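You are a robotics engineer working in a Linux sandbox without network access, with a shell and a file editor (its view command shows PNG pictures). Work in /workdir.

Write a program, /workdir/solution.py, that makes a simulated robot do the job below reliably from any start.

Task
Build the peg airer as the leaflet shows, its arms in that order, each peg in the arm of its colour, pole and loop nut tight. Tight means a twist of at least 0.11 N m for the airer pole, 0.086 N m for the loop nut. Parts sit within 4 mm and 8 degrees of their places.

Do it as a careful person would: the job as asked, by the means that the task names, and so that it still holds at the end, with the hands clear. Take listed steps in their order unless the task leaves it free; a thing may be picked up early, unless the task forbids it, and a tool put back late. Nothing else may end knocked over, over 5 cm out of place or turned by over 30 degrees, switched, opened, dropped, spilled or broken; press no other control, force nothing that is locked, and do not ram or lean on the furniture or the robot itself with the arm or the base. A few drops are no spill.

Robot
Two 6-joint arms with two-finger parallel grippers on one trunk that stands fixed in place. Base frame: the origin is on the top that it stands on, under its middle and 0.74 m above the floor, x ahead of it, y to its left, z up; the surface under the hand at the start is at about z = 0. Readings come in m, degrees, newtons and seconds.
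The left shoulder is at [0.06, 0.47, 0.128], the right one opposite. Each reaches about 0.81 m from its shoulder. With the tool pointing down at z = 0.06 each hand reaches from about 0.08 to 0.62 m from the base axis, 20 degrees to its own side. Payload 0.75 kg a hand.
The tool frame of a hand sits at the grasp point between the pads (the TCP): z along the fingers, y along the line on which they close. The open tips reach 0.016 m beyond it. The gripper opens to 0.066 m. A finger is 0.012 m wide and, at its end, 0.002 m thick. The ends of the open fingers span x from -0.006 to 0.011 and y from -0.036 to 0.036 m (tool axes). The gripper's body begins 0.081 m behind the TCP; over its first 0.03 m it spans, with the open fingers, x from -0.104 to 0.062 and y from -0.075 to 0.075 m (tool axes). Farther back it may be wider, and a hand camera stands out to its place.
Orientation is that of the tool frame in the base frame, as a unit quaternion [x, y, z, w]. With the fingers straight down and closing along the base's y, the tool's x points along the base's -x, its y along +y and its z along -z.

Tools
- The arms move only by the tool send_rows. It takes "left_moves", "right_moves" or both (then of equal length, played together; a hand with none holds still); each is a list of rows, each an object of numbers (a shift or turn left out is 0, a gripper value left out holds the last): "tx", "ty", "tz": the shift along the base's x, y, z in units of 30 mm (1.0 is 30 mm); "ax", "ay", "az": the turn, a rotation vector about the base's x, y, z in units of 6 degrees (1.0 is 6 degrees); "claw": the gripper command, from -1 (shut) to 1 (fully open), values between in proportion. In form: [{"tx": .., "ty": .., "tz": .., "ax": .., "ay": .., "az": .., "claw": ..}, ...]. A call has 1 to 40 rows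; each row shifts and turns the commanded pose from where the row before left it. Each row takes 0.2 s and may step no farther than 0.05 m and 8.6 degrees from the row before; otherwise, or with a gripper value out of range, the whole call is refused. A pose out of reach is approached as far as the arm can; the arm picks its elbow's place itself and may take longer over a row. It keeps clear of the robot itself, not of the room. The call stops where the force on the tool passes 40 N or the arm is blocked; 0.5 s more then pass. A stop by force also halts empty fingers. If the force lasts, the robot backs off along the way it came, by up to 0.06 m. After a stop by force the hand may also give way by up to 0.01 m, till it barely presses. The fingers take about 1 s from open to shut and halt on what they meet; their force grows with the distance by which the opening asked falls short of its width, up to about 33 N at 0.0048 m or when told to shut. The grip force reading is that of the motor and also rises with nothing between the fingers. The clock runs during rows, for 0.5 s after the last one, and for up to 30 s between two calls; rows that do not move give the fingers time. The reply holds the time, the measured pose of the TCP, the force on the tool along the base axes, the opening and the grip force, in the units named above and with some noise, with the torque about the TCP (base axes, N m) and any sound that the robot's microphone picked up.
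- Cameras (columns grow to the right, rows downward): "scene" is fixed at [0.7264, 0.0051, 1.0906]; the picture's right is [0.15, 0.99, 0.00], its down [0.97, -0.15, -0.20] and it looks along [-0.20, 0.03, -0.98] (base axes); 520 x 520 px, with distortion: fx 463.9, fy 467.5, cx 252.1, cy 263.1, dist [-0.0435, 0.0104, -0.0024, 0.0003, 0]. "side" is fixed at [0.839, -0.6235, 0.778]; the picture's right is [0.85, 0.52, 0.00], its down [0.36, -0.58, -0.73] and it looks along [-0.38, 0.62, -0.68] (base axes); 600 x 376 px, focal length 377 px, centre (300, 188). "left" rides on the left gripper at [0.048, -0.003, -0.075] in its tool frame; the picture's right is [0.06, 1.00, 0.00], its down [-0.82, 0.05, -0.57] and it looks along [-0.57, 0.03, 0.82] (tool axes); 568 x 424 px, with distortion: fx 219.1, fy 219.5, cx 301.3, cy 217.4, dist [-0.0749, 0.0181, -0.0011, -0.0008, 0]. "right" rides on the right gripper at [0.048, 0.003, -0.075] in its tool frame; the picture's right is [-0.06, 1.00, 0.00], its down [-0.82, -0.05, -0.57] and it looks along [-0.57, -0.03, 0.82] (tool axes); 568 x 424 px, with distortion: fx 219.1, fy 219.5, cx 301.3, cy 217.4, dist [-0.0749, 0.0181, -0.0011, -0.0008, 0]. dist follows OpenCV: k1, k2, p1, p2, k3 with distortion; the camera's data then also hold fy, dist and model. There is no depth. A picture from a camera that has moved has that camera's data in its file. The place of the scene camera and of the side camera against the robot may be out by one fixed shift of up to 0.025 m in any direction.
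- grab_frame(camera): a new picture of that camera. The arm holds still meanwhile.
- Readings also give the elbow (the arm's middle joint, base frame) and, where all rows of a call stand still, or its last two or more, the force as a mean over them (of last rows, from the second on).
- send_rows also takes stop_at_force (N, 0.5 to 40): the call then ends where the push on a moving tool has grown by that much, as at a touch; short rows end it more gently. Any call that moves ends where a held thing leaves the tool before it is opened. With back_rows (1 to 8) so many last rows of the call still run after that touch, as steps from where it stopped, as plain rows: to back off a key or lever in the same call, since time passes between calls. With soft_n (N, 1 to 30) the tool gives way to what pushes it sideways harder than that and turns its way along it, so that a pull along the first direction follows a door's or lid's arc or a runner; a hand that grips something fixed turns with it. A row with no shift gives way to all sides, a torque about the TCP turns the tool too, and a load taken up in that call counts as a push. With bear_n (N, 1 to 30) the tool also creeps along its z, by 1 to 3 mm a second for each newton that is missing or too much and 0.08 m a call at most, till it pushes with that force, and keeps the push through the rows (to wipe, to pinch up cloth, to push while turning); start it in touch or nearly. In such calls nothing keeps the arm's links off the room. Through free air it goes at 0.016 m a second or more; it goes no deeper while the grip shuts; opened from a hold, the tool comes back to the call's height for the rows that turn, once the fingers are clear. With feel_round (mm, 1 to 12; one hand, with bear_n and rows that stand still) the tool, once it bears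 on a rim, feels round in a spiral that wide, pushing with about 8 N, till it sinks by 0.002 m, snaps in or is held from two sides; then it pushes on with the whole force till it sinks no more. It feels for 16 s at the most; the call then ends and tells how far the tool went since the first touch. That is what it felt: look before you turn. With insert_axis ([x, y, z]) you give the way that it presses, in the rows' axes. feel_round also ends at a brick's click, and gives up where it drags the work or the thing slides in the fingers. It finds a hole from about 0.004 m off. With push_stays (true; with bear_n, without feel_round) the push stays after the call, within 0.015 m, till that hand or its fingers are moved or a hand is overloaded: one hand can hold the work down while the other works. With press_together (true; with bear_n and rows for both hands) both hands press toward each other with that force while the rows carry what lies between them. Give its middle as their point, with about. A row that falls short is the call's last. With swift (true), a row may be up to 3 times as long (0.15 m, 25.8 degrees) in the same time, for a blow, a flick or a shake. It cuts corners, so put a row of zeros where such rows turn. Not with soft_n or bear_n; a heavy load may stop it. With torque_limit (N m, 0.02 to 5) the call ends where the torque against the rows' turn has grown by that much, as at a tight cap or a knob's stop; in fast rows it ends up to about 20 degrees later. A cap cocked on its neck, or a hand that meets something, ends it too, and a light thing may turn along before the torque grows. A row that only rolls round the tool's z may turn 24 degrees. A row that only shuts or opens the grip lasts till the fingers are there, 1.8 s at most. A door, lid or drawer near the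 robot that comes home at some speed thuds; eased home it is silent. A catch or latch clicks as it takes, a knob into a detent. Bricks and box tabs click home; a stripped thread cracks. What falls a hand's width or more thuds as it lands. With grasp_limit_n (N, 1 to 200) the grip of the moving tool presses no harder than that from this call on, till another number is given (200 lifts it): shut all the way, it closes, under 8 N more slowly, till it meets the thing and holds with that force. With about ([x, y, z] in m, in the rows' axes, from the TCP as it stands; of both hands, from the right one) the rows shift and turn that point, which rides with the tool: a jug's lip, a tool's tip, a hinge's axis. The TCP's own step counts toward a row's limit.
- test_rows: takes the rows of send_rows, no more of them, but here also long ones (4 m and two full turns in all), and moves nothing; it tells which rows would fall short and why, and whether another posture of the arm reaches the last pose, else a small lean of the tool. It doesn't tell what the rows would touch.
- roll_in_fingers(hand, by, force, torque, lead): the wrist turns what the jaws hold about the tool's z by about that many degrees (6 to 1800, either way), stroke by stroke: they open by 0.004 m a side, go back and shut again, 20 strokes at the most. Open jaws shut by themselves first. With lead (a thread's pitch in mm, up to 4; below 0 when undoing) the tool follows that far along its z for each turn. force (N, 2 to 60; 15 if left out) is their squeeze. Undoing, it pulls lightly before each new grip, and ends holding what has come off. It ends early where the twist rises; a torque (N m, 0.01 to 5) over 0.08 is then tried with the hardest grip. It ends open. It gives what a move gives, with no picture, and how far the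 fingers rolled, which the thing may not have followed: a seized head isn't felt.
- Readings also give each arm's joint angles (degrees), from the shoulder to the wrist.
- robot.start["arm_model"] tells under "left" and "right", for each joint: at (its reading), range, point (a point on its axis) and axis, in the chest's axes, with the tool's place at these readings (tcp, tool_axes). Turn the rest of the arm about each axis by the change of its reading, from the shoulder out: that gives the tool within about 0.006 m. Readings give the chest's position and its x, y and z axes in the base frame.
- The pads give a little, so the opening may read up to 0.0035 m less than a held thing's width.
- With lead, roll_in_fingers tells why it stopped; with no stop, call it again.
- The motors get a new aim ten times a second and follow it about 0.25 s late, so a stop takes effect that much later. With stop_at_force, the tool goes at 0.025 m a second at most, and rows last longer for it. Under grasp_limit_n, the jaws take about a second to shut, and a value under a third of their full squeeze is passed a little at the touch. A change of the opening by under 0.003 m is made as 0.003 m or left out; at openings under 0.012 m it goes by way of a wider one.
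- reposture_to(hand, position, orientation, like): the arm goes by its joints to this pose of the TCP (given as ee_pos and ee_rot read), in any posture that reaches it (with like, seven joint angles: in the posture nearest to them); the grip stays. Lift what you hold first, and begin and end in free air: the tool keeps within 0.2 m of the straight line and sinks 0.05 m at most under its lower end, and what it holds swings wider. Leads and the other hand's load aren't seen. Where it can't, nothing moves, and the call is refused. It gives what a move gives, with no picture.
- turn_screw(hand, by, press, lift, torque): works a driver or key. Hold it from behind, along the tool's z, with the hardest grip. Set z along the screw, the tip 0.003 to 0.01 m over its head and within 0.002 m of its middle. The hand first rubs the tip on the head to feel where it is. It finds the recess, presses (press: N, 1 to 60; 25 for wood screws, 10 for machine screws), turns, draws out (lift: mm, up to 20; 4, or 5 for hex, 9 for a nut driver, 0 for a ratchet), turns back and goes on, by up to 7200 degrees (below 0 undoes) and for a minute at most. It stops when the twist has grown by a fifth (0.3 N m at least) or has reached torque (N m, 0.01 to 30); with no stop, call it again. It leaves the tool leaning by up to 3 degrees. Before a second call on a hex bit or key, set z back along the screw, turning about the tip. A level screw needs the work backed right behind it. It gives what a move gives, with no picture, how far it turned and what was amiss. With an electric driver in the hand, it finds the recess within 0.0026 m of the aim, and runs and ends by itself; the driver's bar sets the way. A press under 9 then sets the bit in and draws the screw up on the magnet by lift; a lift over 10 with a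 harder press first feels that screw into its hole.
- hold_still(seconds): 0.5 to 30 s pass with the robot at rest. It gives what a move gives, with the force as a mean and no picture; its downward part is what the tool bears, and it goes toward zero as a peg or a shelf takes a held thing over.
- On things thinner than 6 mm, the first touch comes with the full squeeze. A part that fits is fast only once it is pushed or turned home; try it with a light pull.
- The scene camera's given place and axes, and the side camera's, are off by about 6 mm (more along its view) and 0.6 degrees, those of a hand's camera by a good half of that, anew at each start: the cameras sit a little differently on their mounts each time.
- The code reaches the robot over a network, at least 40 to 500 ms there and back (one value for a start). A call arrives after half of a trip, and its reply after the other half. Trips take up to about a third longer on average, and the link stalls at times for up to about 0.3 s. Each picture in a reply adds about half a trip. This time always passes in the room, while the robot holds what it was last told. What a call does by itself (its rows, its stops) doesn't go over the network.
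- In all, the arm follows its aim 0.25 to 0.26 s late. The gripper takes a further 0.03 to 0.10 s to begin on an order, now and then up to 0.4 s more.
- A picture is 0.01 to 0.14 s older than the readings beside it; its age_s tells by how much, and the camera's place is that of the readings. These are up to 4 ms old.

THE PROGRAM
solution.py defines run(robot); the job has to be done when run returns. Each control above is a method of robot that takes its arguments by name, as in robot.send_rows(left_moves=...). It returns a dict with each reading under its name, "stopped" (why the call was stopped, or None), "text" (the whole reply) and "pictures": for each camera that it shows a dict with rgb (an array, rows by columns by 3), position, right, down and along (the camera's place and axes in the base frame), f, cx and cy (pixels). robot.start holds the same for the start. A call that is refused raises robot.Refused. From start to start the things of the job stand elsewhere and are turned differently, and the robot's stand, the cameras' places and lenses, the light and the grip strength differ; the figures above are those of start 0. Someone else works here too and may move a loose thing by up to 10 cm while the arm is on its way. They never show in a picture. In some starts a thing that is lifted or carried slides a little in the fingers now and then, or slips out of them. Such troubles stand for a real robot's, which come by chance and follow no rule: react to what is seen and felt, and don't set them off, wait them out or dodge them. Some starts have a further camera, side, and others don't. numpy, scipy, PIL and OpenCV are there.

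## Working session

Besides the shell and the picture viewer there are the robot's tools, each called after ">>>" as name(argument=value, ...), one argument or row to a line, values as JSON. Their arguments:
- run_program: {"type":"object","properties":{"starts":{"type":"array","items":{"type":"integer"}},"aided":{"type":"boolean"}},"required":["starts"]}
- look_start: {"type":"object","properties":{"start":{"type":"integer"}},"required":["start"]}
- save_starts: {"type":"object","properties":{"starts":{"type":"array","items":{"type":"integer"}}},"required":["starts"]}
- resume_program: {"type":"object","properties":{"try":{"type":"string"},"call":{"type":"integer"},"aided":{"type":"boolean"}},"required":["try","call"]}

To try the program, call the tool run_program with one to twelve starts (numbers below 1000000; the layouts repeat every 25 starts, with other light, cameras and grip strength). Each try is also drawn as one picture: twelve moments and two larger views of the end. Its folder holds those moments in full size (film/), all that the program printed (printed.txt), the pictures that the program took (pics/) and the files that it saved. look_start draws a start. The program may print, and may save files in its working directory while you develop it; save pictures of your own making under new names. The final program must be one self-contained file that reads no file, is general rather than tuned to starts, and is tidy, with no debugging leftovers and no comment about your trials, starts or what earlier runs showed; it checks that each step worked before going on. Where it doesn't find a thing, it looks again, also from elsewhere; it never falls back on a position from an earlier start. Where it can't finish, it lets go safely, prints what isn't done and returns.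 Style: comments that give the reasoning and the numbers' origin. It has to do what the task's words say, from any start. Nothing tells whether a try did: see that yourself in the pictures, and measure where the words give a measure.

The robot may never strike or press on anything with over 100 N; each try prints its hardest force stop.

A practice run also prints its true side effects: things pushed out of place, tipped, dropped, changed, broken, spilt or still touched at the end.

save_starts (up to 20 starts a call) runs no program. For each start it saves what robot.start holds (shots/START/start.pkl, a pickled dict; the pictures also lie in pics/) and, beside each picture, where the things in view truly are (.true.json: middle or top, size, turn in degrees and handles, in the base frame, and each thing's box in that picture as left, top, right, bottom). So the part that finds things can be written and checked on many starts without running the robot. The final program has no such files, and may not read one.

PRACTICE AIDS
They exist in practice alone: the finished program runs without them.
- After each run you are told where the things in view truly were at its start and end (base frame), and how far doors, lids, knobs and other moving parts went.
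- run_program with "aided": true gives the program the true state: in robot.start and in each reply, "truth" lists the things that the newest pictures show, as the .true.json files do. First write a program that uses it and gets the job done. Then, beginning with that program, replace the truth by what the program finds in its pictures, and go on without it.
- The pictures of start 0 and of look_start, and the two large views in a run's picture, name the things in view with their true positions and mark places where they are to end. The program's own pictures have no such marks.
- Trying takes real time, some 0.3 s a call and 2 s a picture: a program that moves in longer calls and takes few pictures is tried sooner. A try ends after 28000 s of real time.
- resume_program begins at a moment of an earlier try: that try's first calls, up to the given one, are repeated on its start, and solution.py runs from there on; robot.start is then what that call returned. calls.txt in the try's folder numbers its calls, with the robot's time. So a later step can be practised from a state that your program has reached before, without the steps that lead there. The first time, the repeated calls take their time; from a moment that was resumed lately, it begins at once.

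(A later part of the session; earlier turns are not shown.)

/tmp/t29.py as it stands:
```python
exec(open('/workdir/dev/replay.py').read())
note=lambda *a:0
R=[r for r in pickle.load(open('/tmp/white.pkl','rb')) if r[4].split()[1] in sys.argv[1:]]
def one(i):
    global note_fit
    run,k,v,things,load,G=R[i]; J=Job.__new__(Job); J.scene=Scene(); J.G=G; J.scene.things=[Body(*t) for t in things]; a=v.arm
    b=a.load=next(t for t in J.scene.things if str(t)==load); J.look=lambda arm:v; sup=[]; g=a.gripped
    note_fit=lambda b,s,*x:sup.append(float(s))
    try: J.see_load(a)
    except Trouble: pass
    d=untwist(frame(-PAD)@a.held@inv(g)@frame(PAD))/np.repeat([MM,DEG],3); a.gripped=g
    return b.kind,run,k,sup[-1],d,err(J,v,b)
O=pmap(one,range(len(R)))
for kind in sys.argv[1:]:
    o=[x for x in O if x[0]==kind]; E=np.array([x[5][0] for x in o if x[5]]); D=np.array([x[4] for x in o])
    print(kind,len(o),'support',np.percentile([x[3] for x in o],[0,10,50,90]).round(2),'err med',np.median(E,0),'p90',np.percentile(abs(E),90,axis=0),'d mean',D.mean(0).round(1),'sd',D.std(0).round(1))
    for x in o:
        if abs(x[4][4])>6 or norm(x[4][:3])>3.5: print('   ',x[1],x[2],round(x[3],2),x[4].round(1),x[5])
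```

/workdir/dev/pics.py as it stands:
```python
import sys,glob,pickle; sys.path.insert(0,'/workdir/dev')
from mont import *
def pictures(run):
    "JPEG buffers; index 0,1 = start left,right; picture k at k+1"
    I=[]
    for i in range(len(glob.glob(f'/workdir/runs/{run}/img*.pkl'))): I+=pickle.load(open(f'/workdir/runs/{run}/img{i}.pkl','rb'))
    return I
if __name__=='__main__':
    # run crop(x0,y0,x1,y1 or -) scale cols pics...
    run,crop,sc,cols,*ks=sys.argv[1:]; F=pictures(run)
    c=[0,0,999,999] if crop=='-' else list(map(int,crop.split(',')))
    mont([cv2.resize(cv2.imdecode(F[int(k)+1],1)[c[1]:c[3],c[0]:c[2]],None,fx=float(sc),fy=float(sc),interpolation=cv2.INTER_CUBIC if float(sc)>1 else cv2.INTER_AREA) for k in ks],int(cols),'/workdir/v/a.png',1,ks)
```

```bash
cd /workdir && sed -n 450,875p src/g_job.py
```

```text
        """Sets the load in at its place, given in the frame of the base, and returns that place as it was turned."""
        body = arm.load
        clear, rim, floor = SEATS[body.kind] if base in self.built else SEATS['peg']._replace(floor=5 * MM)
        arm.chances -= 1
        goal = upright(base.T @ offset)
        offset = offset @ inv(goal) @ self.carry(arm, goal, clear + HOVER)
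        arm.retreat = HOVER * Z
        # Load and base are measured twice on the way down, each time in one picture, so that the arm's errors cancel.
        views, guess = [], base.T
        for heights in ([clear], [rim]) if clear == rim else ([clear, rim + 4 * MM], [rim]):
            views.append(self.see_load(arm))
            base.T = guess
            seen = (self.see_bar(base, views) if base.kind == 'arm' else
                    self.refit([base], views, (1.5, 1.5, 0.2, 0.1, 0.1, 3), frame(goal[:3, 3])))
            if not seen and base in self.built and self.in_sight([base], views[-1:]) and not self.see_airer(views):
                self.foot.strayed = True
                raise Trouble('the airer is not where it was')
            goal = upright(base.T @ offset)
            for height in heights:
                over = shifted(goal, (height + 5 * MM) * Z)
                distance, angle = apart(arm.tool() @ arm.held, over)
                if distance > 4 * MM or angle > 1.5:
                    arm.line(over @ inv(arm.held))
                arm.retreat = (clear + HOVER - height) * Z
        # The point that is steered is the one that meets the rim: a peg's shank, or the bottom of any other part.
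        lead = Z * (clear - rim)
        arm.settle(apply(arm.held, lead), apply(over, lead), height=2.5 * MM)
        arm.retreat = (clear + HOVER) * Z
        place = apply(goal, lead)
        met = arm.seat(apply(arm.held, lead), place, place[2] + rim, place[2] + floor,
                       (4.5 if body.kind == 'arm' else 7) * MM, (4 if base.kind == 'arm' else 6) * MM)
        view = self.see_load(arm)
        if base.kind == 'arm':
            self.see_bar(base, [view])
        off = apply(body.T, lead) - apply(base.T @ offset, lead)
        note('  height', off / MM, met)
        # A part that sits on the rim is still high; a peg may lean in its ring, since pressing will right it.
        leeway = 7 * MM if base.kind == 'arm' else max(3 * MM, 0.3 * (rim - floor))
        if not met or norm(off[:2]) > 9 * MM or off[2] > floor + leeway:
            arm.retreat = (clear + HOVER - off[2]) * Z
            raise Trouble(f'the {body} did not go in')
        arm.retreat = max(clear + HOVER, arm.grip.rise) * Z
        return offset

    def persist(self, step, *arguments):
        """Runs a step; after a mishap it backs the hands off and runs it again."""
        self.scene.shunned = []
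        for tries_left in range(5, -1, -1):
            try:
                for arm in self.arms:
                    self.back_off(arm)
                for arm in self.arms:
                    if arm.load and arm.chances <= 0:
                        self.unload(arm)
                if self.foot.strayed:
                    self.find_airer()
                return step(*arguments)
            except Trouble as trouble:
                note('TROUBLE', trouble)
                self.mishaps += 1
                self.scene.shunned.append(self.bound_for)
                if not tries_left or self.mishaps > 25:
                    raise

    def back_off(self, arm):
        """Frees a hand from wherever a step left it."""
        if arm.load is self.foot:
            arm.load = None
        if arm.has_slipped():
            self.set_back(arm)
        if arm.retreat is not None:
            if not arm.load:
                arm.jaws(arm.width + 0.012)
            self.withdraw(arm)

    def mount(self, arm, body, base):
        """Fetches a part, sets it in on its base, and checks that it stays there."""
        if body in self.built:
            return
        note('mount', body)
        if arm.load is not body:
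            self.fetch(arm, body, self.place(body, base))
        self.places[body] = self.places[base] @ self.insert(arm, base, inv(self.places[base]) @ self.places[body])
        self.built.append(body)
        if body.kind in ('pole', 'nut', 'peg'):
            self.loose.add(body)
        self.let_go(arm)
        self.inspect([self.look(arm)])

    # ------------------------------------------------------------ the steps

    def drag_foot(self):
        """Slides the foot, which is laid out too far away to build on, to the work spot."""
        scene, foot, grip = self.scene, self.foot, GRIPS['foot'][0]
        spot, stud = scene.canopy.T[:3, 3], grip.pose[:3, 3]
        for attempt in range(6):
            # With the foot's x along the way, the grip's turns put a finger behind the stud, to push it.
            foot.T = frame(foot.T[:3, 3] * [1, 1, 0], rz(bearing(spot - foot.T[:3, 3])))
            gap = spot - foot.T[:3, 3]
            note('drag', gap / MM)
            # It may stop a little short, but hardly any nearer to the leaflet.
            if norm(gap + 2 * MM * X) < (5 + attempt) * MM:
                return
            goal = shifted(foot.T, gap)
            options = [(*cheapest(scene.picks(arm, foot, grip), scene.puts(arm, foot, grip, goal, grip.rise)), arm)
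                       for arm in self.arms if not arm.load]
            cost, way, arm = min(options, key=first)
            if cost == np.inf:
                break
            note('  plan', arm.name, cost, grip.leans[way.lean], grip.turns[way.turn])
            if not self.take(arm, foot, way):
                continue
            for _ in range(6):
                gap = (spot - apply(arm.tool() @ arm.held, stud)) * [1, 1, 0]
                # The 8 mm stud reads about 7 mm; less means that it is working its way out of the pads.
                if norm(gap) > 1.5 * MM and arm.width > 6.3 * MM:
                    n = int(norm(gap) / (7 * MM)) + 1
                    path = [arm.joints(shifted(arm.tool(), gap * k / n)) for k in range(1, n + 1)]
                    arm.steer([arm.aim + q - arm.q for q in path[:9] if q is not None], 1)
            self.let_go(arm)
            foot.T = frame(apply(foot.T, stud) * [1, 1, 0])
            if not self.refit([foot], [self.look(arm)], (4, 4, 0, 0, 0, 0), enough=0.5):
                self.search(foot)
        raise Trouble('the foot cannot be brought within reach of both hands')

    def clear_spot(self):
        """Moves the pegs that the airer would stand over or shut in, while they can still be reached."""
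        scene, grip = self.scene, GRIPS['peg'][0]
        spot = scene.canopy.T[:3, 3]
        for peg in sorted(self.pegs, key=lambda peg: -peg.T[2, 2] - norm(peg.T[:3, 3] - spot)):
            out = norm((apply(peg.T, peg.points) - spot)[:, :2]).min()
            with scene.imagining(present=[scene.canopy]):
                shut_in = out < 0.15 or out < 0.22 and all(way.cost > 8 for way in scene.picks(self.left, peg, grip))
            if out < 0.22: note('near', peg, out / MM, shut_in)
            if shut_in:
                self.shift(peg)

    def screw(self, body, stroke, whole):
        """Screws the pole or the nut down in strokes of the wrist, till it is tight.

        Its thread takes about whole degrees in all. Tightness much earlier than that would be a jam.
        """
        arm, grip = self.left, GRIPS[body.kind][0]
        starts = [grasp(grip, turn, 0) for turn in grip.turns if arm.joints(body.T @ grasp(grip, turn, 0)) is not None]
        if not starts:
            raise Trouble(f'the {body} is out of reach')
        hold = min(starts, key=lambda hold: abs(arm.joints(body.T @ hold)[5] + stroke / 2 - 20))
        self.hover(arm, arm.raised(body.T @ hold, grip.rise - SEATS[body.kind].floor), body)
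        T = upright(body.T) @ hold
        arm.jaws(grip.width + 0.022)
        arm.retreat = grip.rise * Z
        axis = np.r_[body.T[:2, 3], (self.places[body] @ grip.pose)[2, 3] + 2.5 * MM]
        arm.line(shifted(T, axis - apply(T, PAD * Z)))
        torques = [0]
        for _ in range(20):
            arm.settle(PAD * Z, axis, 1.3 * MM, 2.5 * MM)
            arm.pinch(body, grip.width)
            turns, centres = [], []
            while arm.aim[5] < stroke / 2 - 5 and not tight(torques):
                # The last stretch goes in small steps, so as not to overtighten. Each stroke first bears down a little.
                free = torques[-1] < 0.14 and self.turned[body] < whole - 150
                step = min(48 if free else 15, stroke / 2 - arm.aim[5])
                arm.roll(step, 0 if turns else arm.lowering(4 * MM))
                self.turned[body] += step
                turns.append(arm.q[5])
                torques.append(arm.reply[arm.name + '_moment'][2])
                centres.append(apply(arm.tool(), PAD * Z) - axis)
            note('  stroke', arm.width / MM, np.mean(centres, 0) / MM, torques[-len(centres):], self.turned[body])
            arm.jaws(grip.width + 0.022)
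            self.places[body] = frame(self.places[body][:3, 3], rz(bearing((inv(self.foot.T) @ arm.tool())[:3, 0])))
            self.stand_airer(self.foot.T)
            if tight(torques):
                break
            if len(turns) > 3:
                # A wrist that is off the thread's axis is pulled round in a circle; the next stroke moves toward its
                # middle.
                swing = np.exp(-1j * DEG * np.array(turns))
                middle = np.linalg.lstsq(np.c_[swing ** 0, swing], np.array(centres) @ [1, 1j, 0], rcond=None)[0][0]
                axis[:2] += np.clip([0.6 * middle.real, 0.6 * middle.imag], -2 * MM, 2 * MM)
            arm.roll(-stroke, arm.lowering(-4 * MM, 0))
        if not tight(torques) or self.turned[body] < 0.45 * whole:
            raise Trouble(f'the {body} does not screw down')
        print(f'The {body} is screwed down with {np.mean(torques[-2:]):.2f} N m.')
        self.loose.discard(body)
        self.withdraw(arm)
        self.inspect([self.look(arm)])

    def turn_hub(self, bar, by):
        """Pushes the bar round with the shut fingers, 0.1 m from the pole; clockwise, which cannot loosen the pole."""
        arm, scene = self.right, self.scene
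        start = bearing(bar.T[:3, 0])
        # The fingers come down 16 degrees behind the bar, and touch it at 6.
        spots = [self.foot.T[:3, 3] + rz(start + a) @ [0.1, 0, 0.135] for a in np.linspace(16, 6 - by, 22)]
        sweeps = np.array([[frame(P, pointing(heading, lean)) @ frame(-PAD) for P in spots]
                           for heading in range(0, 360, 20) for lean in range(-40, 41, 10)])
        costs = scene.costs(arm, sweeps[:, 0], [0.05 * Z] * len(sweeps), 0)
        with scene.imagining(set(self.bars) & set(self.built)):
            costs += sum(scene.costs(arm, sweeps[:, k], [0.05 * Z] * len(sweeps), 0) for k in (7, 14, 21))
        note('turn hub', by, costs.min(), costs.argmin())
        if costs.min() == np.inf:
            raise Trouble('the hub cannot be turned')
        tools = list(sweeps[costs.argmin()])
        self.move(arm, arm.joints(shifted(tools[0], 0.05 * Z)))
        arm.jaws(0)
        arm.retreat = 0.05 * Z
        arm.line(tools[0])
        # Should the sweep break off, the airer has to be looked for again.
        self.foot.strayed = True
        arm.follow([arm.joints(T) for T in tools + tools[-2:-4:-1]])
        self.foot.strayed = False
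        self.stand_airer(self.foot.T @ frame(R=rz(-by)))
        self.withdraw(arm)
        self.inspect([self.look(arm)])

    def fit_pole(self):
        if self.pole not in self.built and apart(self.foot.T, self.scene.canopy.T)[0] > 0.015:
            self.drag_foot()
        self.mount(self.left, self.pole, self.foot)
        self.screw(self.pole, 300, 1100)

    def handy_pocket(self):
        """The direction of the pocket that the right hand fills best."""
        directions = range(240, 300, 5)
        pockets = [frame(self.foot.T[:3, 3], rz(d)) @ self.places[self.bars[0]] for d in directions]
        costs = [min(then.min() for _, then in self.scene.mounts(self.right, self.bars[0], T, 0.03)) for T in pockets]
        note('direction', np.array(costs))
        return directions[2 + np.argmin(np.convolve(np.minimum(costs, 20), np.ones(5), 'valid'))]

    def fit_hub(self, direction):
        """Sets the hub on the pole with a pocket in that direction."""
        if self.hub not in self.built:
            self.stand_airer(frame(self.foot.T[:3, 3], rz(direction)))
        self.mount(self.left, self.hub, self.pole)

    def fit_bar(self, direction):
        """Fits the next bar in the leaflet's order, after turning the hub till its pocket lies in that direction."""
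        def ahead(bar):
            """How far clockwise the bar's pocket has to go, from -25 to 335 degrees."""
            return wrap(bearing(self.place(bar, self.foot)[:3, 0]) - direction - 155) + 155

        bar = self.right.load or next(bar for bar in self.bars if bar not in self.built)
        for _ in range(7):
            handles = [bar for bar in self.bars if bar in self.built]
            if not handles:
                # The first bar may have any pocket, so it takes the nearest.
                self.stand_airer(self.foot.T @ frame(R=rz(-72 * round(ahead(bar) / 72))))
            if ahead(bar) < 12 or not handles or self.right.load:
                return self.mount(self.right, bar, self.hub)
            handle = min(handles, key=ahead)
            self.turn_hub(handle, min(ahead(bar), 72 + ahead(handle), 85))
        raise Trouble('the hub does not turn')

    def fit_nut(self):
        self.mount(self.left, self.nut, self.disc)
        # Strokes of half a turn bring the fingers back to either side of the loop.
        self.screw(self.nut, 180, 2200)

    def reach_head(self, arm, peg, T, retreat, alone=True):
        """Puts the open fingers round the head of a peg in its ring, and returns where that head is when it is home."""
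        self.hover(arm, shifted(T, retreat), peg, alone)
        head = apply(peg.T, HEAD)
        arm.jaws(HEAD_WIDTH + 0.014)
        arm.retreat = retreat
        arm.line(shifted(T, head + MM * Z - apply(T, PAD)))
        arm.settle(PAD, head, height=1.5 * MM)
        return apply(self.place(peg, self.mates[peg]), HEAD)

    def press_pair(self, peg):
        """Presses the peg home while the other hand does the same to one across the airer.

        A peg takes 5 to 25 N, and 10 N on one ring alone would tip the airer over. Both are held by the head, which
        keeps them from jamming askew.
        """
        arms, k, hardest = [self.right, self.left], self.pegs.index(peg), 28 if self.tries[peg] else 24
        options = []
        for partner in self.pegs[k - 2], self.pegs[k - 3]:
            for pair in (peg, partner), (partner, peg):
                cost, holds = self.scene.presses(arms, pair, [self.place(peg, self.foot) for peg in pair])
                options.append((cost + 2 * (partner not in self.loose), pair, holds))
        cost, pair, holds = min(options, key=first)
        note('press', *pair, np.array([o[0] for o in options]), [round(np.arccos(-T[2, 2]) / DEG) for T, _ in holds or ()])
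        if cost == np.inf:
            raise Trouble(f'the {peg} cannot be pressed home')
        homes = {}
        for arm, peg, hold in reversed(list(zip(arms, pair, holds))):
            homes[arm] = self.reach_head(arm, peg, *hold, alone=arm is self.left)
        for arm, peg in zip(arms, pair):
            arm.pinch(peg, HEAD_WIDTH)
            _, rim, floor = homes[arm][2] + np.array(SEATS['peg'])
            height = apply(arm.tool(), PAD)[2]
            if height > rim + 2 * MM:
                # A peg that is caught by its clip is first stood up and let down onto its push fit.
                arm.settle(PAD, np.r_[homes[arm][:2], height], height=4 * MM)
                arm.seat(PAD, homes[arm], rim, floor, 4 * MM, 4 * MM)
        # The bars bend under the push, so a head that is home reads 2 mm low; that hand then eases off by 5 N.
        bear, proud = [arm.pressing(PAD) for arm in arms], np.full(2, np.inf)
        for force in range(4, hardest + 1, 4):
            before = proud
            proud = np.array([bear[k](force - 5 * (before[k] < -2 * MM)) - homes[arms[k]][2] for k in (0, 1)])
            note('  proud', proud / MM, [arm.width for arm in arms])
            if max(before + proud) < -2.5 * MM:
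                break
        self.tries.update(pair)
        self.askew = {}
        for arm in arms:
            arm.steer(arm.aims([arm.q]))
        for arm in arms:
            arm.jaws(HEAD_WIDTH + 0.014)
        for arm in arms:
            self.withdraw(arm)
        for arm, peg in zip(arms, pair):
            self.check_peg(peg, [self.look(arm)])
        peek(self, pair)

    def check_peg(self, peg, views):
        """Notes whether the peg is home, if the views show it; the limits keep inside the task's 4 mm and 8 degrees."""
        self.see_airer(views)
        if self.in_sight([peg], views) and self.see_peg(peg, views):
            proud = apply(peg.T - self.place(peg, self.mates[peg]), HEAD)[2]
            note('  home?', peg, proud / MM, np.arccos(peg.T[2, 2]) / DEG)
            (self.loose.add if proud > 2.2 * MM or peg.T[2, 2] < np.cos(7 * DEG) else self.loose.discard)(peg)
        self.stand_airer(self.foot.T)

    def fit_peg(self):
        """Sets the next peg into the ring of its colour or, once all are in, presses one home."""
        missing = [peg for peg in self.pegs if peg not in self.built]
        if missing:
            peg = self.left.load or missing[0]
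            self.mount(self.left, peg, self.mates[peg])
        else:
            self.press_pair(min((peg for peg in self.pegs if peg in self.loose), key=self.tries.__getitem__))

    def pegs_to_do(self):
        return any(peg not in self.built or peg in self.loose and self.tries[peg] < 3 for peg in self.pegs)

    def check_all(self):
        """Looks the whole airer over from above the nut, in three directions, and notes what is left to put right."""
        arm, views = self.left, []
        nut = self.nut.T[:3, 3]
        above = arm.joints(arm.raised(frame(nut, pointing(bearing(nut - arm.shoulder))), 0.08))
        for roll in (-120, 0, 120):
            self.move(arm, None if above is None else above + JOINT[5] * roll)
            views.append(self.look(arm))
        self.inspect(views)
        for peg in self.pegs:
            self.check_peg(peg, views)
        # A bar can swing 4 degrees in its pocket, which is 9 mm at its ring and over 4 mm at its middle. The pockets
        # are hidden now, so the tongues' mean shift tells the hub's turn; the nut has dragged them 0.2 mm clockwise.
        poses = []
        for bar in self.bars:
            place = bar.T
            if self.refit([bar], views, (1, 2, 1, 0.5, 0.5, 4), place, swings(place, rz, (-3, 3))):
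                poses.append(inv(place) @ bar.T)
            bar.T = place
        if len(poses) == len(self.bars):
            hub_turn = (np.mean([T[1, 3] for T in poses]) + 0.2 * MM) / POCKET
            skews = {bar: (T[1, 0] - hub_turn) * RING for bar, T in zip(self.bars, poses)}
            note('skew', np.array(list(skews.values())) / MM)
            self.askew = {bar: skew for bar, skew in skews.items() if abs(skew) > 2.7 * MM and self.tries[bar] < 2}

    def straighten(self):
        """Swings each skewed bar back into line with its pocket, by the head of its peg."""
        while self.askew:
            bar, skew = self.askew.popitem()
            peg = self.mates[bar]
            self.tries[bar] += 1
            options = [(*self.scene.presses([arm], [peg], [self.place(peg, self.foot)]), arm) for arm in self.arms]
            _, holds, arm = min(options, key=first)
            note('straighten', bar, skew / MM, arm.name)
            if holds:
                home = self.reach_head(arm, peg, *holds[0])
                point = apply(inv(arm.tool()), home) * [1, 0, 1]
                arm.pinch(peg, HEAD_WIDTH)
                arm.settle(point, home - skew * bar.T[:3, 1], 0.7 * MM, 4 * MM)
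                arm.jaws(HEAD_WIDTH + 0.014)
                self.withdraw(arm)
                self.stand_airer(self.foot.T)

    def build(self):
        """The steps, in the leaflet's order."""
        scene = self.scene
        self.survey()
        spy('survey', self)
        standing = [apply(thing.T, thing.points) for thing in scene.things] + [[arm.shoulder for arm in self.arms]]
        scene.table = Delaunay(np.concatenate(standing)[:, :2])
        scene.canopy = Body('canopy', None, frame(scene.work_spot(self.arms, self.leaflet, self.trays)))
        note('spot', scene.canopy.T[:3, 3] / MM)
        self.persist(self.clear_spot)
        self.persist(self.drag_foot)
        self.persist(self.fit_pole)
        direction = self.handy_pocket()
        self.persist(self.fit_hub, direction)
        while set(self.bars) - set(self.built):
            self.persist(self.fit_bar, direction)
        self.persist(self.mount, self.left, self.disc, self.hub)
        self.persist(self.fit_nut)
        while self.pegs_to_do() or self.askew:
            while self.pegs_to_do():
                self.persist(self.fit_peg)
            self.persist(self.straighten)
            self.persist(self.check_all)

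    def finish(self):
        """Empties the hands, brings them clear and says what is not done."""
        # The second round is for a hand that met a mishap, or had the other one in its way.
        for last_round, arm in itertools.product((False, True), self.arms):
            try:
                self.back_off(arm)
                if arm.load:
                    self.unload(arm)
                self.move(arm, PARK, False)
            except Trouble as trouble:
                if last_round:
                    print(f'The {arm.name} hand is not clear: {trouble}.')
        for part in self.pole, self.hub, *self.bars, self.disc, self.nut, *self.pegs:
            if part not in self.built or part in self.loose:
                print(f'Not done: the {part} is not {"fast" if part in self.built else "fitted"}.')


def run(robot):
    job = Job(robot)
    try:
        job.build()
    except Trouble as trouble:
        print(f'Stopped, because {trouble}.')
    job.finish()
```

```bash
cd /workdir && cat dev/replay.py && ls runs | tail -30 && time python3 /tmp/t29.py nut pole hub
```

```text
exec(open('/workdir/dev/off.py').read())
from pics import pictures
def trace(run):
    "per call: dict(n,name,q,aim,T(nominal),rows,reply)"
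    f,R=pickle.load(open(f'runs/{run}/rec.pkl','rb'))[:2]
    A={n:Arm(None,n,f) for n in ('left','right')}; C={n:a.nominal(a.q) for n,a in A.items()}; out=[None]
    for n,k,r in R:
        name=k.get('hand') or k.get('camera') or ('left' if 'left_moves' in k else 'right'); a=A[name]; rows=k.get(name+'_moves',[])
        if n=='reposture_to': C[name]=frame(k['position'],Rotation.from_quat(k['orientation']).as_matrix())
        for w in rows:
            g=lambda *s:np.array([w.get(x,0) for x in s]); C[name]=frame(C[name][:3,3]+g('tx','ty','tz')*.03,Rotation.from_rotvec(g('ax','ay','az')*6*DEG).as_matrix()@C[name][:3,:3])
        if n!='grab_frame': a.read(r)
        out.append(dict(n=n,name=name,q=a.q,aim=a.joints(C[name],.6058),T=a.nominal(a.q),rows=rows,r=r,w=a.width))
    return out
def show(O,i,j):
    for k in range(i,j+1):
        o=O[k]
        if o['n']=='grab_frame': print(k,'pic'); continue
        print(k,f"{o['r']['clock']:.1f}",len(o['rows']),((o['T']-O[j]['T'])[:3,3]/MM).round(1),'dq',(o['q']-O[j]['q']).round(2)[:5],'aim-q',None if o['aim'] is None else (o['aim']-o['q']).round(2)[:5],round(o['w']/MM,1))
    print('q',O[j]['q'].round())
def views_of(run):
    "all views of a recorded run (index = picture number), with truth in the robot's calibrated frame"
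    f,R=pickle.load(open(f'runs/{run}/rec.pkl','rb'))[:2]; F=pictures(run); rd=lambda b:cv2.imdecode(b,1)[:,:,::-1]
    A={n:Arm(None,n,f) for n in ('left','right')}
    for i,n in enumerate(A): View(A[n],dict(f['pictures'][n],rgb=rd(F[i])))
    V=[None]
    for c,(n,k,r) in enumerate(R):
        name=k.get('hand') or k.get('camera') or ('left' if 'left_moves' in k else 'right')
        if n=='grab_frame':
            v=View(A[name],dict(r['pictures'][name],rgb=rd(F[len(V)+1]))); v.truth={t['name']:t for t in r.get('truth',())}; v.call=c+1; v.k=len(V); V.append(v)
        else: A[name].read(r)
    for a,c in zip(A.values(),pickle.load(open(f'runs/{run}/snap.pkl','rb'))[-1]['cal']): a.cal=c
    for v in V[1:]: v.place()
    return V
MID={'parts tray':(0,0,.037),'arm tray':(0,0,.012),'arm':(.068,0,.016),'peg':(0,0,.038),'foot':(0,0,.016),'hub':(0,0,.0185),'disc':(0,0,.006),'nut':(0,0,.025),'pole':(0,0,.076)}
def true_body(t,G):
    k=t['name'].split()[-1]; c={'foot':'slate','disc':'slate','hub':'white','nut':'white','pole':'white'}.get(k,t['name'].split()[0])
    if k in MID: return Body(k,c,G@frame(t['centre'],rz(t['yaw']-18*(k=='hub')))@frame(-np.array(MID[k])))
def truth_frame(run,V):
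    cf=f'cache/{run}.G'
    if not os.path.exists(cf):
        T={}; [T.update(v.truth) for v in V[1:25]]; P=[];Q=[]
        for n in ('airer foot','airer hub','red airer arm','blue airer arm','loop nut'):
            b=true_body(T[n],np.eye(4)); c=b.T[:2,3]; find(b,V[1:25],[],c-.04,c+.04); P.append(T[n]['centre']); Q.append(apply(b.T,MID[b.kind]))
        pickle.dump(rigid(np.array(P),np.array(Q)),open(cf,'wb'))
    return pickle.load(open(cf,'rb'))
def full_runs(): return sorted(d[5:-8] for d in glob.glob('runs/0[3-9]*/rec.pkl'))
def matches(v,b,others=(),k=3,size=400,centre=None):
    im=cv2.resize(v.rgb[:,:,::-1],None,fx=k,fy=k,interpolation=cv2.INTER_CUBIC)
    P,along,out,*rest=b.outline(v,others); uv=v.project(P); t=unit(v.project(P+along*1e-4)-uv); n=t[:,::-1]*[-1,1]; n*=np.sign(np.sum(n*(v.project(P+out*1e-4)-uv),1))[:,None]
    miss,worth=edge_search(v,uv,n,b.colour,rest[0]==Metal,2)
    for p,m,w in zip(uv,miss,worth): cv2.circle(im,tuple(np.round(((p+.5)*k-.5)*16).astype(int).tolist()),22,(0,0,0) if w<=.08 else (0,255,0) if abs(m)<1.2 else (255,0,255),-1,cv2.LINE_AA,4)
    return cv2.getRectSubPix(im,(size,size),tuple((((uv.min(0)+uv.max(0))/2+.5)*k).tolist()))
def history(run,*names):
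    f,R=pickle.load(open(f'runs/{run}/rec.pkl','rb'))[:2]; p=0; last={}
    for c,(n,k,r) in enumerate(R):
        if n!='grab_frame': continue
        p+=1
        for t in r.get('truth',()):
            if any(x in t['name'] for x in names):
                s=np.r_[t['centre'],t['tilt']/2000]; o=last.get(t['name'])
                if o is None or abs(s-o[0]).max()>.0025: print('p',None if o is None else o[1],p,'c',c+1,t['name'],t['centre'],t['yaw'],t['tilt'])
                last[t['name']]=s,p
_RUNS={}
def job_at(run,k):
    "the Job as it was when picture k was taken, and that view"
    if run not in _RUNS: _RUNS.clear(); _RUNS[run]=views_of(run),pickle.load(open(f'runs/{run}/snap.pkl','rb')),pickle.load(open(f'runs/{run}/rec.pkl','rb'))[0]
    V,S,f=_RUNS[run]; s=S[k-1]; v=V[k]
    class R: start=f
    J=Job(R); B={str(b):b for b in [J.foot,J.disc,J.hub,J.pole,J.nut,*J.trays,*J.bars,*J.pegs,Body('leaflet','paper')]}
    J.places.update({p:frame(R=rz(72*i))@frame([o,0,h]) for P,o,h in ((J.bars,POCKET,.116),(J.pegs,POCKET+RING,.0835)) for i,p in enumerate(P)})
    for kind,c,T in s['things']: b=B[f'{c} {kind}']; b.T=T; J.scene.things.append(b)
    J.built=[B[n] for n in s['built']]; J.loose={B[n] for n in s['loose']}; J.leaflet=B['paper leaflet']
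    if 'places' in s: J.places={B[n]:T for n,T in s['places'].items()}
    J.arms=[J.left,J.right]=sorted({w.arm for w in V[1:25]},key=lambda a:a.name); a=v.arm; a.q=v.q; a.width=v.width; a.load=B.get(s['load']); a.gripped=a.held=s['gripped']
    if a.load: a.grip=GRIPS[a.load.kind][0]
    J.look=lambda arm:v; J.B=B; J.by=s['by']; J.G=s['G']; J.V=V
    return J,v
def truth_of(v,b): return next((t for n,t in v.truth.items() if n.endswith(b.kind) and (b.colour not in COLOURS or b.colour in n)),None)
def err(J,v,b):
    t=truth_of(v,b)
    return t and (((apply(J.G@b.T,MID[b.kind])-t['centre'])/MM).round(1).tolist(),round(np.arccos(min(b.T[2,2],1))/DEG),t['tilt'])
def snaps(run): return pickle.load(open(f'runs/{run}/snap.pkl','rb'))
spy=lambda *a:0
def both(v,B,others,c,k=2.5,size=330):
    im=cv2.resize(v.rgb[:,:,::-1],None,fx=k,fy=k,interpolation=cv2.INTER_CUBIC)
    for b,col in zip(B,((0,0,0),(255,255,255))):
        for p in v.project(b.outline(v,others)[0]): cv2.circle(im,tuple(np.round(((p+.5)*k-.5)*16).astype(int).tolist()),22,col,-1,cv2.LINE_AA,4)
    return cv2.getRectSubPix(im,(size,size),tuple(((v.project(c)+.5)*k).tolist()))
def relight(v,k,cast=(1,1,1),blur=0):
    lin=(v.rgb/255.)**2.2
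    if blur: lin=cv2.GaussianBlur(lin,(0,0),blur)
    v.rgb=np.uint8(np.clip(lin*k*np.array(cast),0,1)**(1/2.2)*255+.5)
    dark=v.rgb[(v.clear==0)&(v.rgb.max(2)<110)&(v.rgb.max(2)>20)].mean(0)
    v.gain=np.float32((dark.mean()*np.array([1.04,1,.98])/dark)**.85); v.smooth=cv2.GaussianBlur(v.rgb,(0,0),.6)
042_start210
042_start214
042_start217
042_start218
042_start220
042_start224
043_start301
043_start302
043_start303
043_start307
043_start308
043_start309
043_start310
043_start311
043_start313
043_start319
043_start320
043_start321
044_start400
044_start404
044_start405
044_start406
044_start412
044_start414
044_start415
044_start416
044_start417
044_start418
044_start422
044_start423
nut 129 support [0.36 0.6  0.78 0.87] err med [ 0.5 -0.8 -0.2] p90 [1.2  1.4  1.44] d mean [-0.   0.1 -0.1 -0.   0.1 -0. ] sd [0.9 0.2 0.9 0.3 2.3 0.3]
    041_start129 102 0.64 [3.1 0.2 1.6 0.1 0.8 0.3] ([-0.7, -0.4, -0.3], 1, 0)
    043_start307 78 0.47 [  0.8   0.2  -1.1   0.  -11.8   0.1] None
    044_start400 81 0.84 [-0.6  0.7 -0.6  0.3 11.6 -0.1] None
    044_start400 82 0.84 [-0.6  0.7 -0.7  0.3 11.8 -0.1] None
    044_start405 104 0.73 [-6.2  0.1 -4.2  0.2 -2.7 -0.1] None
pole 133 support [0.48 0.74 0.82 0.88] err med [-0.1 -0.3 -0.7] p90 [0.9 0.9 4.8] d mean [-0.2  0.1  0.6  0.2 -0.7  0. ] sd [0.6 0.3 0.7 0.7 3.1 0.2]
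    040_start164 28 0.73 [  0.5  -0.    0.7   0.2 -35.3   0.1] ([-19.3, -30.1, 51.6], 35, 36)
hub 134 support [0.56 0.7  0.91 0.93] err med [ 0.5 -0.4 -0.2] p90 [0.9  0.99 1.  ] d mean [-0.1  0.2 -0.  -0.1 -0.5 -0.1] sd [0.5 0.2 0.7 0.1 1.1 0.4]
    044_start405 47 0.87 [ 0.2 -0.   3.9 -0.1  0.3 -0.1] None
    044_start405 48 0.83 [ 0.2 -0.   3.9 -0.2  0.2 -0.1] None
real	0m17.766s
user	0m34.293s
sys	0m0.346s
```

```bash
cd /workdir && cat src/b_view.py src/d_shapes.py
```

```text
# ---------------------------------------------------------------- pictures

# Corners of one finger in mm, as its hand's camera shows it: tool x, distance from the pad's face, tool z.
BLADE = np.array([(8, 0.5, 16.5), (8, 3, 16.5), (-1, 0.5, 16), (-1, 3, 16), (20, 7, -37), (20, 22, -37),
                  (-28, 7, -54), (-28, 22, -54), (-25, 8, -70), (20, 8, -70)]) * MM
KNUCKLE = np.array([(x, y, z) for x, z in ((12, -33), (20, -37), (23, -44), (22, -70), (0, -70)) for y in (8, 33)]) * MM


def fingers(corners, width):
    """Points of one finger, placed on both at that opening."""
    return [(corners + Y * width / 2) * [1, side, 1] for side in (1, -1)]


def burnt(rgb):
    """How far each pixel is burnt out by too much light, from 0 to 1."""
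    return np.clip((np.float32(np.minimum(rgb[..., 0], rgb[..., 2])) - 235) / 20, 0, 1)


class View:
    """A hand camera's picture, with its lens, its true pose T and the mask, clear, of what the fingers don't hide."""

    def __init__(self, arm, picture):
        self.arm, self.rgb, self.width = arm, np.ascontiguousarray(picture['rgb']), arm.width
        self.focal = np.array([picture['f'], picture.get('fy', picture['f'])])
        self.centre = np.array([picture['cx'], picture['cy']])
        self.lens = np.array(picture.get('dist', np.zeros(5)), float)
        u, _, v = np.linalg.svd(np.c_[picture['right'], picture['down'], picture['along']])
        given = frame(picture['position'], u @ v)
        before = arm.nominal(arm.q)
        if arm.mount is None:
            arm.mount = inv(before) @ given
        # The arm creeps on after a move; the camera's place in the picture's data tells how far.
        crept = untwist(inv(before) @ given @ inv(arm.mount))
        self.q = arm.q + arm.joint_step(before[:3, :3] @ crept[:3], before[:3, :3] @ crept[3:])
        self.place()
        # White balance by the fingers, which are in every picture and of a slightly warm dark grey.
        dark = self.rgb[(self.clear == 0) & (self.rgb.max(2) < 110) & (self.rgb.max(2) > 20)].mean(0)
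        self.gain = np.float32((dark.mean() * np.array([1.04, 1, 0.98]) / dark) ** 0.85)
        self.smooth = cv2.GaussianBlur(self.rgb, (0, 0), 0.6)

    def balanced(self, rgb):
        """Colours after white balance; what is burnt out has lost its cast, and stays white."""
        return rgb * (self.gain + (1 - self.gain) * burnt(rgb)[..., None])

    def colours(self, uv):
        return self.balanced(sample(self.smooth, uv))

    def shows(self, uv):
        return sample(self.clear, uv) > 0

    def place(self):
        """Works out the pose and the mask from the arm's present calibration."""
        self.T = self.arm.camera(self.q)
        hidden = np.zeros(self.rgb.shape[:2], np.uint8)
        for corners in fingers(BLADE, self.width) + fingers(KNUCKLE, self.width):
            C = apply(inv(self.T) @ self.arm.tool(self.q), corners)
            C = C[cv2.convexHull(np.float32(C[:, :2] / C[:, 2:]), returnPoints=False).ravel()]
            outline = np.linspace(C, np.roll(C, -1, 0), 8, axis=1).reshape(-1, 3)
            cv2.fillPoly(hidden, [np.int32(self.pixels(outline))], 1)
        hidden[0] = hidden[-8:] = hidden[:, 0] = hidden[:, -1] = 1
        self.clear = 1 - cv2.dilate(hidden, np.ones((7, 7)))

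    def pixels(self, C):
        """Where points in the camera's frame show; the distortion is capped outside the picture, lest it fold back."""
        x, y = np.moveaxis(C[..., :2] / np.maximum(C[..., 2:], MM), -1, 0)
        k1, k2, p1, p2, k3 = self.lens
        r = np.minimum(x * x + y * y, 5)
        g = 1 + r * (k1 + r * (k2 + r * k3)) + np.clip(2 * (p1 * y + p2 * x), -0.1, 0.1)
        return np.stack([x * g + p2 * r, y * g + p1 * r], -1) * self.focal + self.centre

    def project(self, P):
        return self.pixels(apply(inv(self.T), P))

    def rays(self, uv):
        K = np.array([[self.focal[0], 0, self.centre[0]], [0, self.focal[1], self.centre[1]], [0, 0, 1]])
        flat = cv2.undistortPointsIter(np.reshape(uv, (-1, 1, 2)).astype(float), K, self.lens, None, None, (1, 20, 0))
        return unit(np.c_[flat[:, 0], np.ones(len(flat))])


def sample(image, uv):
    """The image's values at any array of pixel positions; zero outside it."""
    shape = uv.shape[:-1] + image.shape[2:]
    if not uv.size:
        return np.zeros(shape)
    grid = np.float32(np.clip(uv, -9, 9999)).reshape(len(uv), -1, 2)
    return cv2.remap(image, grid, None, cv2.INTER_LINEAR).reshape(shape)


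COLOURS = ('red', 'yellow', 'green', 'blue', 'pink')
# The plastics as they look after white balance: hue (the direction of red - green, green - blue), how strictly it is
# held to, and the saturations between which a pixel comes to count. Red is strict, to keep it from wood and from pink.
HUES = {'red': (0, 4, 0.04, 0.16), 'yellow': (87, 1.2, 0.045, 0.12), 'green': (140, 1.5, 0.02, 0.09),
        'blue': (237, 1.5, 0.085, 0.15), 'pink': (-38, 0.7, 0.002, 0.03), 'slate': (228, 1.2, 0.018, 0.055)}


def likeness(colour, rgb, graded=False):
    """How much each pixel looks like that colour; graded, it doesn't level off at 1, which suits finding edges."""
    r, g, b = np.moveaxis(rgb + 6, -1, 0)
    u, v = (r - g) / (r + g + b), (g - b) / (r + g + b)
    if colour == 'white':
        return np.maximum(1 + 1.5 * np.log(np.minimum(r, b) / 255) - 4 * np.hypot(u, v) + 0.3 * burnt(rgb), -1)
    if colour == 'grey':
        like = 1.4 - np.hypot(u + 0.012, v + 0.02) / 0.06
        return like if graded else np.clip(like, 0, 1)
    hue, strict, none, full = HUES[colour]
    c, s = float(np.cos(hue * DEG)), float(np.sin(hue * DEG))
    tint = c * u + s * v - strict * abs(c * v - s * u)
    bright = (r + g + b) / 500
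    if graded:
        like = np.maximum(tint, 0) / full * bright
    else:
        like = np.clip((tint - none) / (full - none), 0, 1)
    # Pink is so pale that noise in shadows and the fringes of red would pass for it, and a lit face burns out to white.
    if colour == 'pink':
        return np.maximum(like * np.minimum(bright, 1) ** 2 * (1 - likeness('red', rgb)), graded * burnt(rgb + 6))
    return like * (1 - likeness('blue', rgb)) if colour == 'slate' and not graded else like


# ---------------------------------------------------------------- shapes
# Each solid gives its signed distance from points, and the edges that may be part of its outline as an eye sees it.

def joined(pieces):
    """Pieces of outline as four arrays: points, tangents and the normals of the two faces that meet there."""
    return [np.concatenate(column) for column in zip(*[np.broadcast_arrays(*piece) for piece in pieces])]


def spaced(length, pitch=5 * MM):
    """Fractions along an edge, as a column, that keep off its corners."""
    n = int(np.clip(length / pitch, 3, 24))
    return np.arange(1, n + 1)[:, None] / (n + 1)


def circle(n):
    a = (np.arange(n) + 0.5) * 2 * np.pi / n
    return np.c_[np.cos(a), np.sin(a), np.zeros(n)]


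class Round:
    """An upright cylinder, tube or cone; sizes in mm."""

    def __init__(self, radius, low, high, top=None, bore=0, x=0):
        self.radius, self.low, self.high, self.bore = radius * MM, low * MM, high * MM, bore * MM
        self.middle = X * x * MM
        self.slope = 0 if top is None else (top - radius) / (high - low)

    def radius_at(self, z):
        return self.radius + self.slope * (z - self.low)

    def distance(self, P):
        out, z = norm(P[..., :2] - self.middle[:2]), P[..., 2]
        d = np.maximum((out - self.radius_at(z)) / np.hypot(1, self.slope), np.maximum(self.low - z, z - self.high))
        return np.maximum(d, self.bore - out) if self.bore else d

    def edges(self, eye):
        U = circle(int(20 + 800 * self.radius))
        pieces = []
        for z, face in ((self.low, -Z), (self.high, Z)):
            pieces.append((self.middle + U * self.radius_at(z) + Z * z, np.cross(Z, U), unit(U - self.slope * Z), face))
            if self.bore:
                pieces.append((self.middle + U * self.bore + Z * z, np.cross(Z, U), -U, face))
        # The two lines along which the eye's rays graze the side.
        z = self.low + (self.high - self.low) * spaced(self.high - self.low)
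        graze = np.arccos(np.clip(self.radius_at(eye[2]) / norm((eye - self.middle)[:2]), -1, 1)) / DEG
        for side in (1, -1):
            u = rz(bearing(eye - self.middle) + side * graze) @ X
            P = self.middle + u * self.radius_at(z) + Z * z
            normal, bend = unit(u - self.slope * Z), 0.02 * unit(eye - P)
            pieces.append((P, unit(Z + self.slope * u), normal + bend, normal - bend))
        return joined(pieces)


class Metal(Round):
    """A round of bare metal, which has no colour to go by."""


class Clip(Round):
    """A peg's clip, taken as round; being flat, it looks up to 2 mm a side wider or narrower as it is turned."""


class Block:
    """A box between two corners, in mm along the given axes."""

    def __init__(self, low, high, axes=np.eye(3)):
        self.middle, self.half, self.axes = np.add(high, low) * MM / 2, np.subtract(high, low) * MM / 2, axes

    def distance(self, P):
        return (abs(P @ self.axes - self.middle) - self.half).max(-1)

    def edges(self, eye):
        pieces = [(self.middle + self.half * (a * (2 * spaced(2 * a @ self.half) - 1) + i * b + j * c), a, i * b, j * c)
                  for a, b, c in ((X, Y, Z), (Y, Z, X), (Z, X, Y)) for i in (1, -1) for j in (1, -1)]
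        return [column @ self.axes.T for column in joined(pieces)]


class Pocket(Block):
    """A box-shaped hole, of which only the mouth shows."""

    def edges(self, eye):
        P, along, a, b = super().edges(eye)
        mouth = (a + b)[:, 2] > 0
        inward = Z - (a + b)[mouth]
        return P[mouth] - Z * MM, along[mouth], Z + 0.01 * inward, 0.01 * inward - Z


class Loop:
    """An upright ring of round wire; sizes in mm."""

    def __init__(self, radius, wire, height):
        self.radius, self.wire, self.height = radius * MM, wire * MM, height * MM

    def distance(self, P):
        return np.hypot(np.hypot(P[..., 0], P[..., 2] - self.height) - self.radius, P[..., 1]) - self.wire

    def edges(self, eye):
        U = circle(720)[:, [0, 2, 1]]
        core, along = U * self.radius + Z * self.height, np.cross(Y, U)
        sight, pieces = unit(eye - core), []
        for n in unit(np.cross(along, sight)), unit(np.cross(sight, along)):
            # Seen edge on, the outline rounds each end within a few degrees of the ring; so it is sampled by length.
            P = core + self.wire * n
            _, k = np.unique(np.cumsum(norm(np.cross(P - np.roll(P, 1, 0), sight))) // (2 * MM), return_index=True)
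            pieces.append([column[k] for column in (P, np.cross(n, sight), n + 0.1 * sight, n - 0.1 * sight)])
        return joined(pieces)


def rim(x, y):
    """The four low walls of a tray with these half sizes."""
    return [Block((-a, b - 4, 0), (a, b, 7), rz(turn))
            for a, b, turn in ((x, y, 0), (y, x, 90), (x, y, 180), (y, x, 270))]


# Each kind of thing, measured in close pictures: the solids whose outline is looked for, and those that only take up
# room. A part's origin is under its axis, a bar's under its tongue. Two kinds are room to be kept free: the canopy is
# what the finished airer sweeps as it turns, and a berth is what the fingers need round a standing peg.
SHAPES = {
    'foot': ([Round(68, 0, 10.7)], [Round(68, 10.7, 21, top=16), Round(4, 21, 32)]),
    'pole': ([Round(11, 0, 90.5), Metal(6, 90, 139), Metal(3.8, 139, 151.5)], []),
    'hub': ([Round(36, 0, 24)] + [Pocket((15.35, -5, -1), (29.3, 5, 25), rz(72 * k)) for k in range(5)],
            [Round(11.3, 24, 37)]),
    'arm': ([Block((-6.5, -5.75, 18), (115, 5.75, 32)), Block((-6.5, -4.5, 0), (6.5, 4.5, 18)),
             Round(14.6, 18, 32, bore=10.2, x=127.5)], []),
    'disc': ([Round(26.3, 0, 12)], []),
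    'nut': ([Round(13, 0, 14), Loop(14.6, 3.6, 31)], []),
    'peg': ([Round(13, 64.3, 74), Round(13, 74, 76, top=11), Round(9, 50.5, 64.3), Clip(6.5, 14, 50.5, top=7),
             Clip(4.5, 0, 14, top=6.5)], []),
    'parts tray': ([Block((-135, -120, 0), (135, 120, 4)), Block((-120, -110, 68), (-85, 110, 74))] + rim(135, 120),
                   [Block((-120, y, 0), (-85, y + 6, 70)) for y in (-110, 104)]),
    'arm tray': ([Block((-135, -120, 0), (135, 120, 4))] + rim(135, 120),
                 [Block((-122, y, 0), (100, y + 8, 24)) for y in (-44, 36)]),
    'canopy': ([Round(165, 134, 160), Round(157, 83, 134, bore=143), Round(68, 0, 20), Round(20, 20, 210)], []),
    'berth': ([Round(25, 0, 88)], []),
    'leaflet': ([Block((-210, 0, -8), (210, 303, 0))], []),
}


class Body:
    """A thing on the table, at the pose T."""

    def __init__(self, kind, colour, T=None):
        self.kind, self.colour, self.T = kind, colour, T
        self.strayed = False    # it has to be looked for before T is trusted
        self.glimpses = []      # a view from a grasp that was called off, which adds depth to the next one
        self.drawn, unseen = SHAPES[kind]
        self.solids = [solid for solid in self.drawn + unseen if not isinstance(solid, Pocket)]
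        self.points = np.concatenate([solid.edges(X + Z)[0][::2] for solid in self.solids])

    def __str__(self):
        return f'{self.colour} {self.kind}'

    def distance(self, P):
        P = apply(inv(self.T), P)
        return np.min([solid.distance(P) for solid in self.solids], 0)

    def outline(self, view, others=()):
        """The points of the outline that the view can show: place, tangent, way out of the body, and sort of solid."""
        eye, R = view.T[:3, 3], self.T[:3, :3]
        edges = [solid.edges(apply(inv(self.T), eye)) for solid in self.drawn]
        sort = np.repeat([type(solid) for solid in self.drawn], [len(edge[0]) for edge in edges])
        P, along, a, b = [column @ R.T for column in joined(edges)]
        P += self.T[:3, 3]
        sight = unit(eye - P)
        out = unit(np.cross(along, sight))
        out *= np.sign(np.sum(out * (a + b), 1))[:, None]
        keep = (np.sum(a * sight, 1) * np.sum(b * sight, 1) < 0) & view.shows(view.project(P))
        # Metal mirrors what is round it, so its edges only count from close by, or where it lies flat.
        keep &= (sort != Metal) | (norm(eye - P) < 0.09) | (R[2, 2] < 0.5)
        P, along, out, sight, sort = [column[keep] for column in (P, along, out, sight, sort)]
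        # Walk along the ray just beside each point: it must not run into the body itself, nor into another body in
        # front, nor into one of the same colour behind.
        mouth = sort == Pocket
        beside = (P + 0.3 * MM * np.where(mouth[:, None], R[:, 2], out))[:, None]
        ray, long_ray = [sight[:, None] * steps[:, None] * MM
                         for steps in (np.r_[0:4, 4:40:3, 40:160:6], np.r_[4:40:3, 40:250:6])]
        keep = (self.distance(beside + ray).min(1) > 0) & (mouth | (self.distance(beside - ray).min(1) > 0))
        near = [other for other in others if other is not self and norm(other.T[:3, 3] - self.T[:3, 3]) < 0.25]
        for other in near:
            keep &= other.distance(beside + long_ray).min(1) > 0
        alike = np.array([other.colour == self.colour for other in near])
        if alike.any():
            shaded = np.array([np.sum(np.cumsum(other.distance(beside - 1.4 * ray) < 0, 1) > 0, 1) for other in near])
            keep &= mouth | (shaded.max(0) == 0) | ~alike[shaded.argmax(0)]
        return P[keep], along[keep], out[keep], sort[keep]


def edge_search(view, uv, normal, colour, metal, reach):
    """How many pixels out along each normal the body's true edge lies, and how sure that is, from 0 to 1.

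    An edge is a peak in the change of colour, near where it is expected, at which the body's colour fades outward.
    """
    steps = np.arange(-reach - 2, reach + 2.1, 0.5)
    line = uv[:, None] + normal[:, None] * steps[:, None]
    profile = np.mean([view.colours(line + k * normal[:, None, ::-1] * [-1, 1]) for k in (-1, 0, 1)], 0)
    change = norm(profile[:, 2:] - profile[:, :-2])[:, 2:-2]
    # White in the hand's shadow may be darker than its background, and then shows by being grey.
    like = np.array([likeness(look, profile, graded=True) for look in (colour, 'grey')[:1 + (colour == 'white')]])
    before, here, after, steps = change[:, :-2], change[:, 1:-1], change[:, 2:], steps[4:-4]
    fading = np.where(metal[:, None], 0.5, np.clip(like[..., :-8] - like[..., 8:], 0, 1).max(0))
    worth = (here >= before) * (here > after) * here / (here + 10) * fading
    pick = np.arange(len(uv)), (worth * np.exp(-0.5 * (steps / reach) ** 2)).argmax(1)
    # A parabola through the peak gives the fraction of a pixel.
    bulge = np.maximum(2 * here - before - after, 1e-6)
    # A face that is burnt out spreads over its edge by about a pixel, the more so the brighter its background.
    bloom = 1.4 * burnt(profile[:, :-8][pick]) * (profile[:, 8:][pick].mean(1) / 255) ** 2
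    return steps[pick[1]] + 0.25 * np.clip((after - before) / bulge, -1, 1)[pick] - bloom, worth[pick]


def fit(bodies, views, spread, others=(), pivot=None, reaches=(8, 5, 3, 2)):
    """Moves the bodies, as one, till their outlines lie on edges in the views, looking ever fewer pixels far.

    The spread says how far they may be off along (mm) and about (degrees) the pivot's axes. Returns the support, which
    is the share of outline points that found an edge, and their number; five more are counted as not found, so that a
    scrap of outline proves little.
    """
    starts = [body.T for body in bodies]
    pivot = frame(starts[0][:3, 3]) if pivot is None else pivot
    spread = np.array(spread) * np.repeat([MM, DEG], 3)
    x, wider = np.zeros(6), collections.Counter()
    for reach in reaches:
        rows, misses, worths = [np.zeros((0, 6))], [[]], [[]]
        for body, view in itertools.product(bodies, views):
            P, along, out, sort = body.outline(view, others)
            if len(P) < 5:
                continue
            uv = view.project(P)
            slope = (view.project(P[:, None] + np.eye(3) * 1e-4) - uv[:, None]) / 1e-4
            normal = unit(np.einsum('ni,nij->nj', along, slope))[:, ::-1] * [-1, 1]
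            pull = np.einsum('nij,nj->ni', slope, normal)
            side = np.sign(np.sum(pull * out, 1))[:, None]
            # What a clip's edges all miss by is its turn, not its place.
            clip, before = sort == Clip, wider[body, view]
            uv += normal * side * clip[:, None] * before
            miss, worth = edge_search(view, uv, normal * side, body.colour, sort == Metal, reach)
            most = 2 * MM * norm(pull).mean()
            wider[body, view] = np.clip(before + (clip * worth) @ miss / (clip @ worth + 0.2), -most, most)
            miss -= clip * (wider[body, view] - before)
            rows.append(side * np.c_[pull @ pivot[:3, :3], np.cross(P - pivot[:3, 3], pull) @ pivot[:3, :3]] * spread)
            misses.append(miss)
            worths.append(worth)
        J, miss, worth = np.concatenate(rows), np.concatenate(misses), np.concatenate(worths)
        # Least squares in units of the spread, reweighted so that stray edges count for little.
        step = np.zeros(6)
        for _ in range(5):
            weight = worth / (1 + ((miss - J @ step) / (reach / 4)) ** 2)
            step = np.linalg.solve(J.T @ (J * weight[:, None]) + 2 * np.eye(6), J.T @ (weight * miss) - 2 * x)
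        x += step
        for body, start in zip(bodies, starts):
            body.T = pivot @ twist(x * spread) @ inv(pivot) @ start
    return np.sum((abs(miss - J @ step) < 1.2) & (worth > 0.08)) / (len(miss) + 5), len(miss) + 5
```

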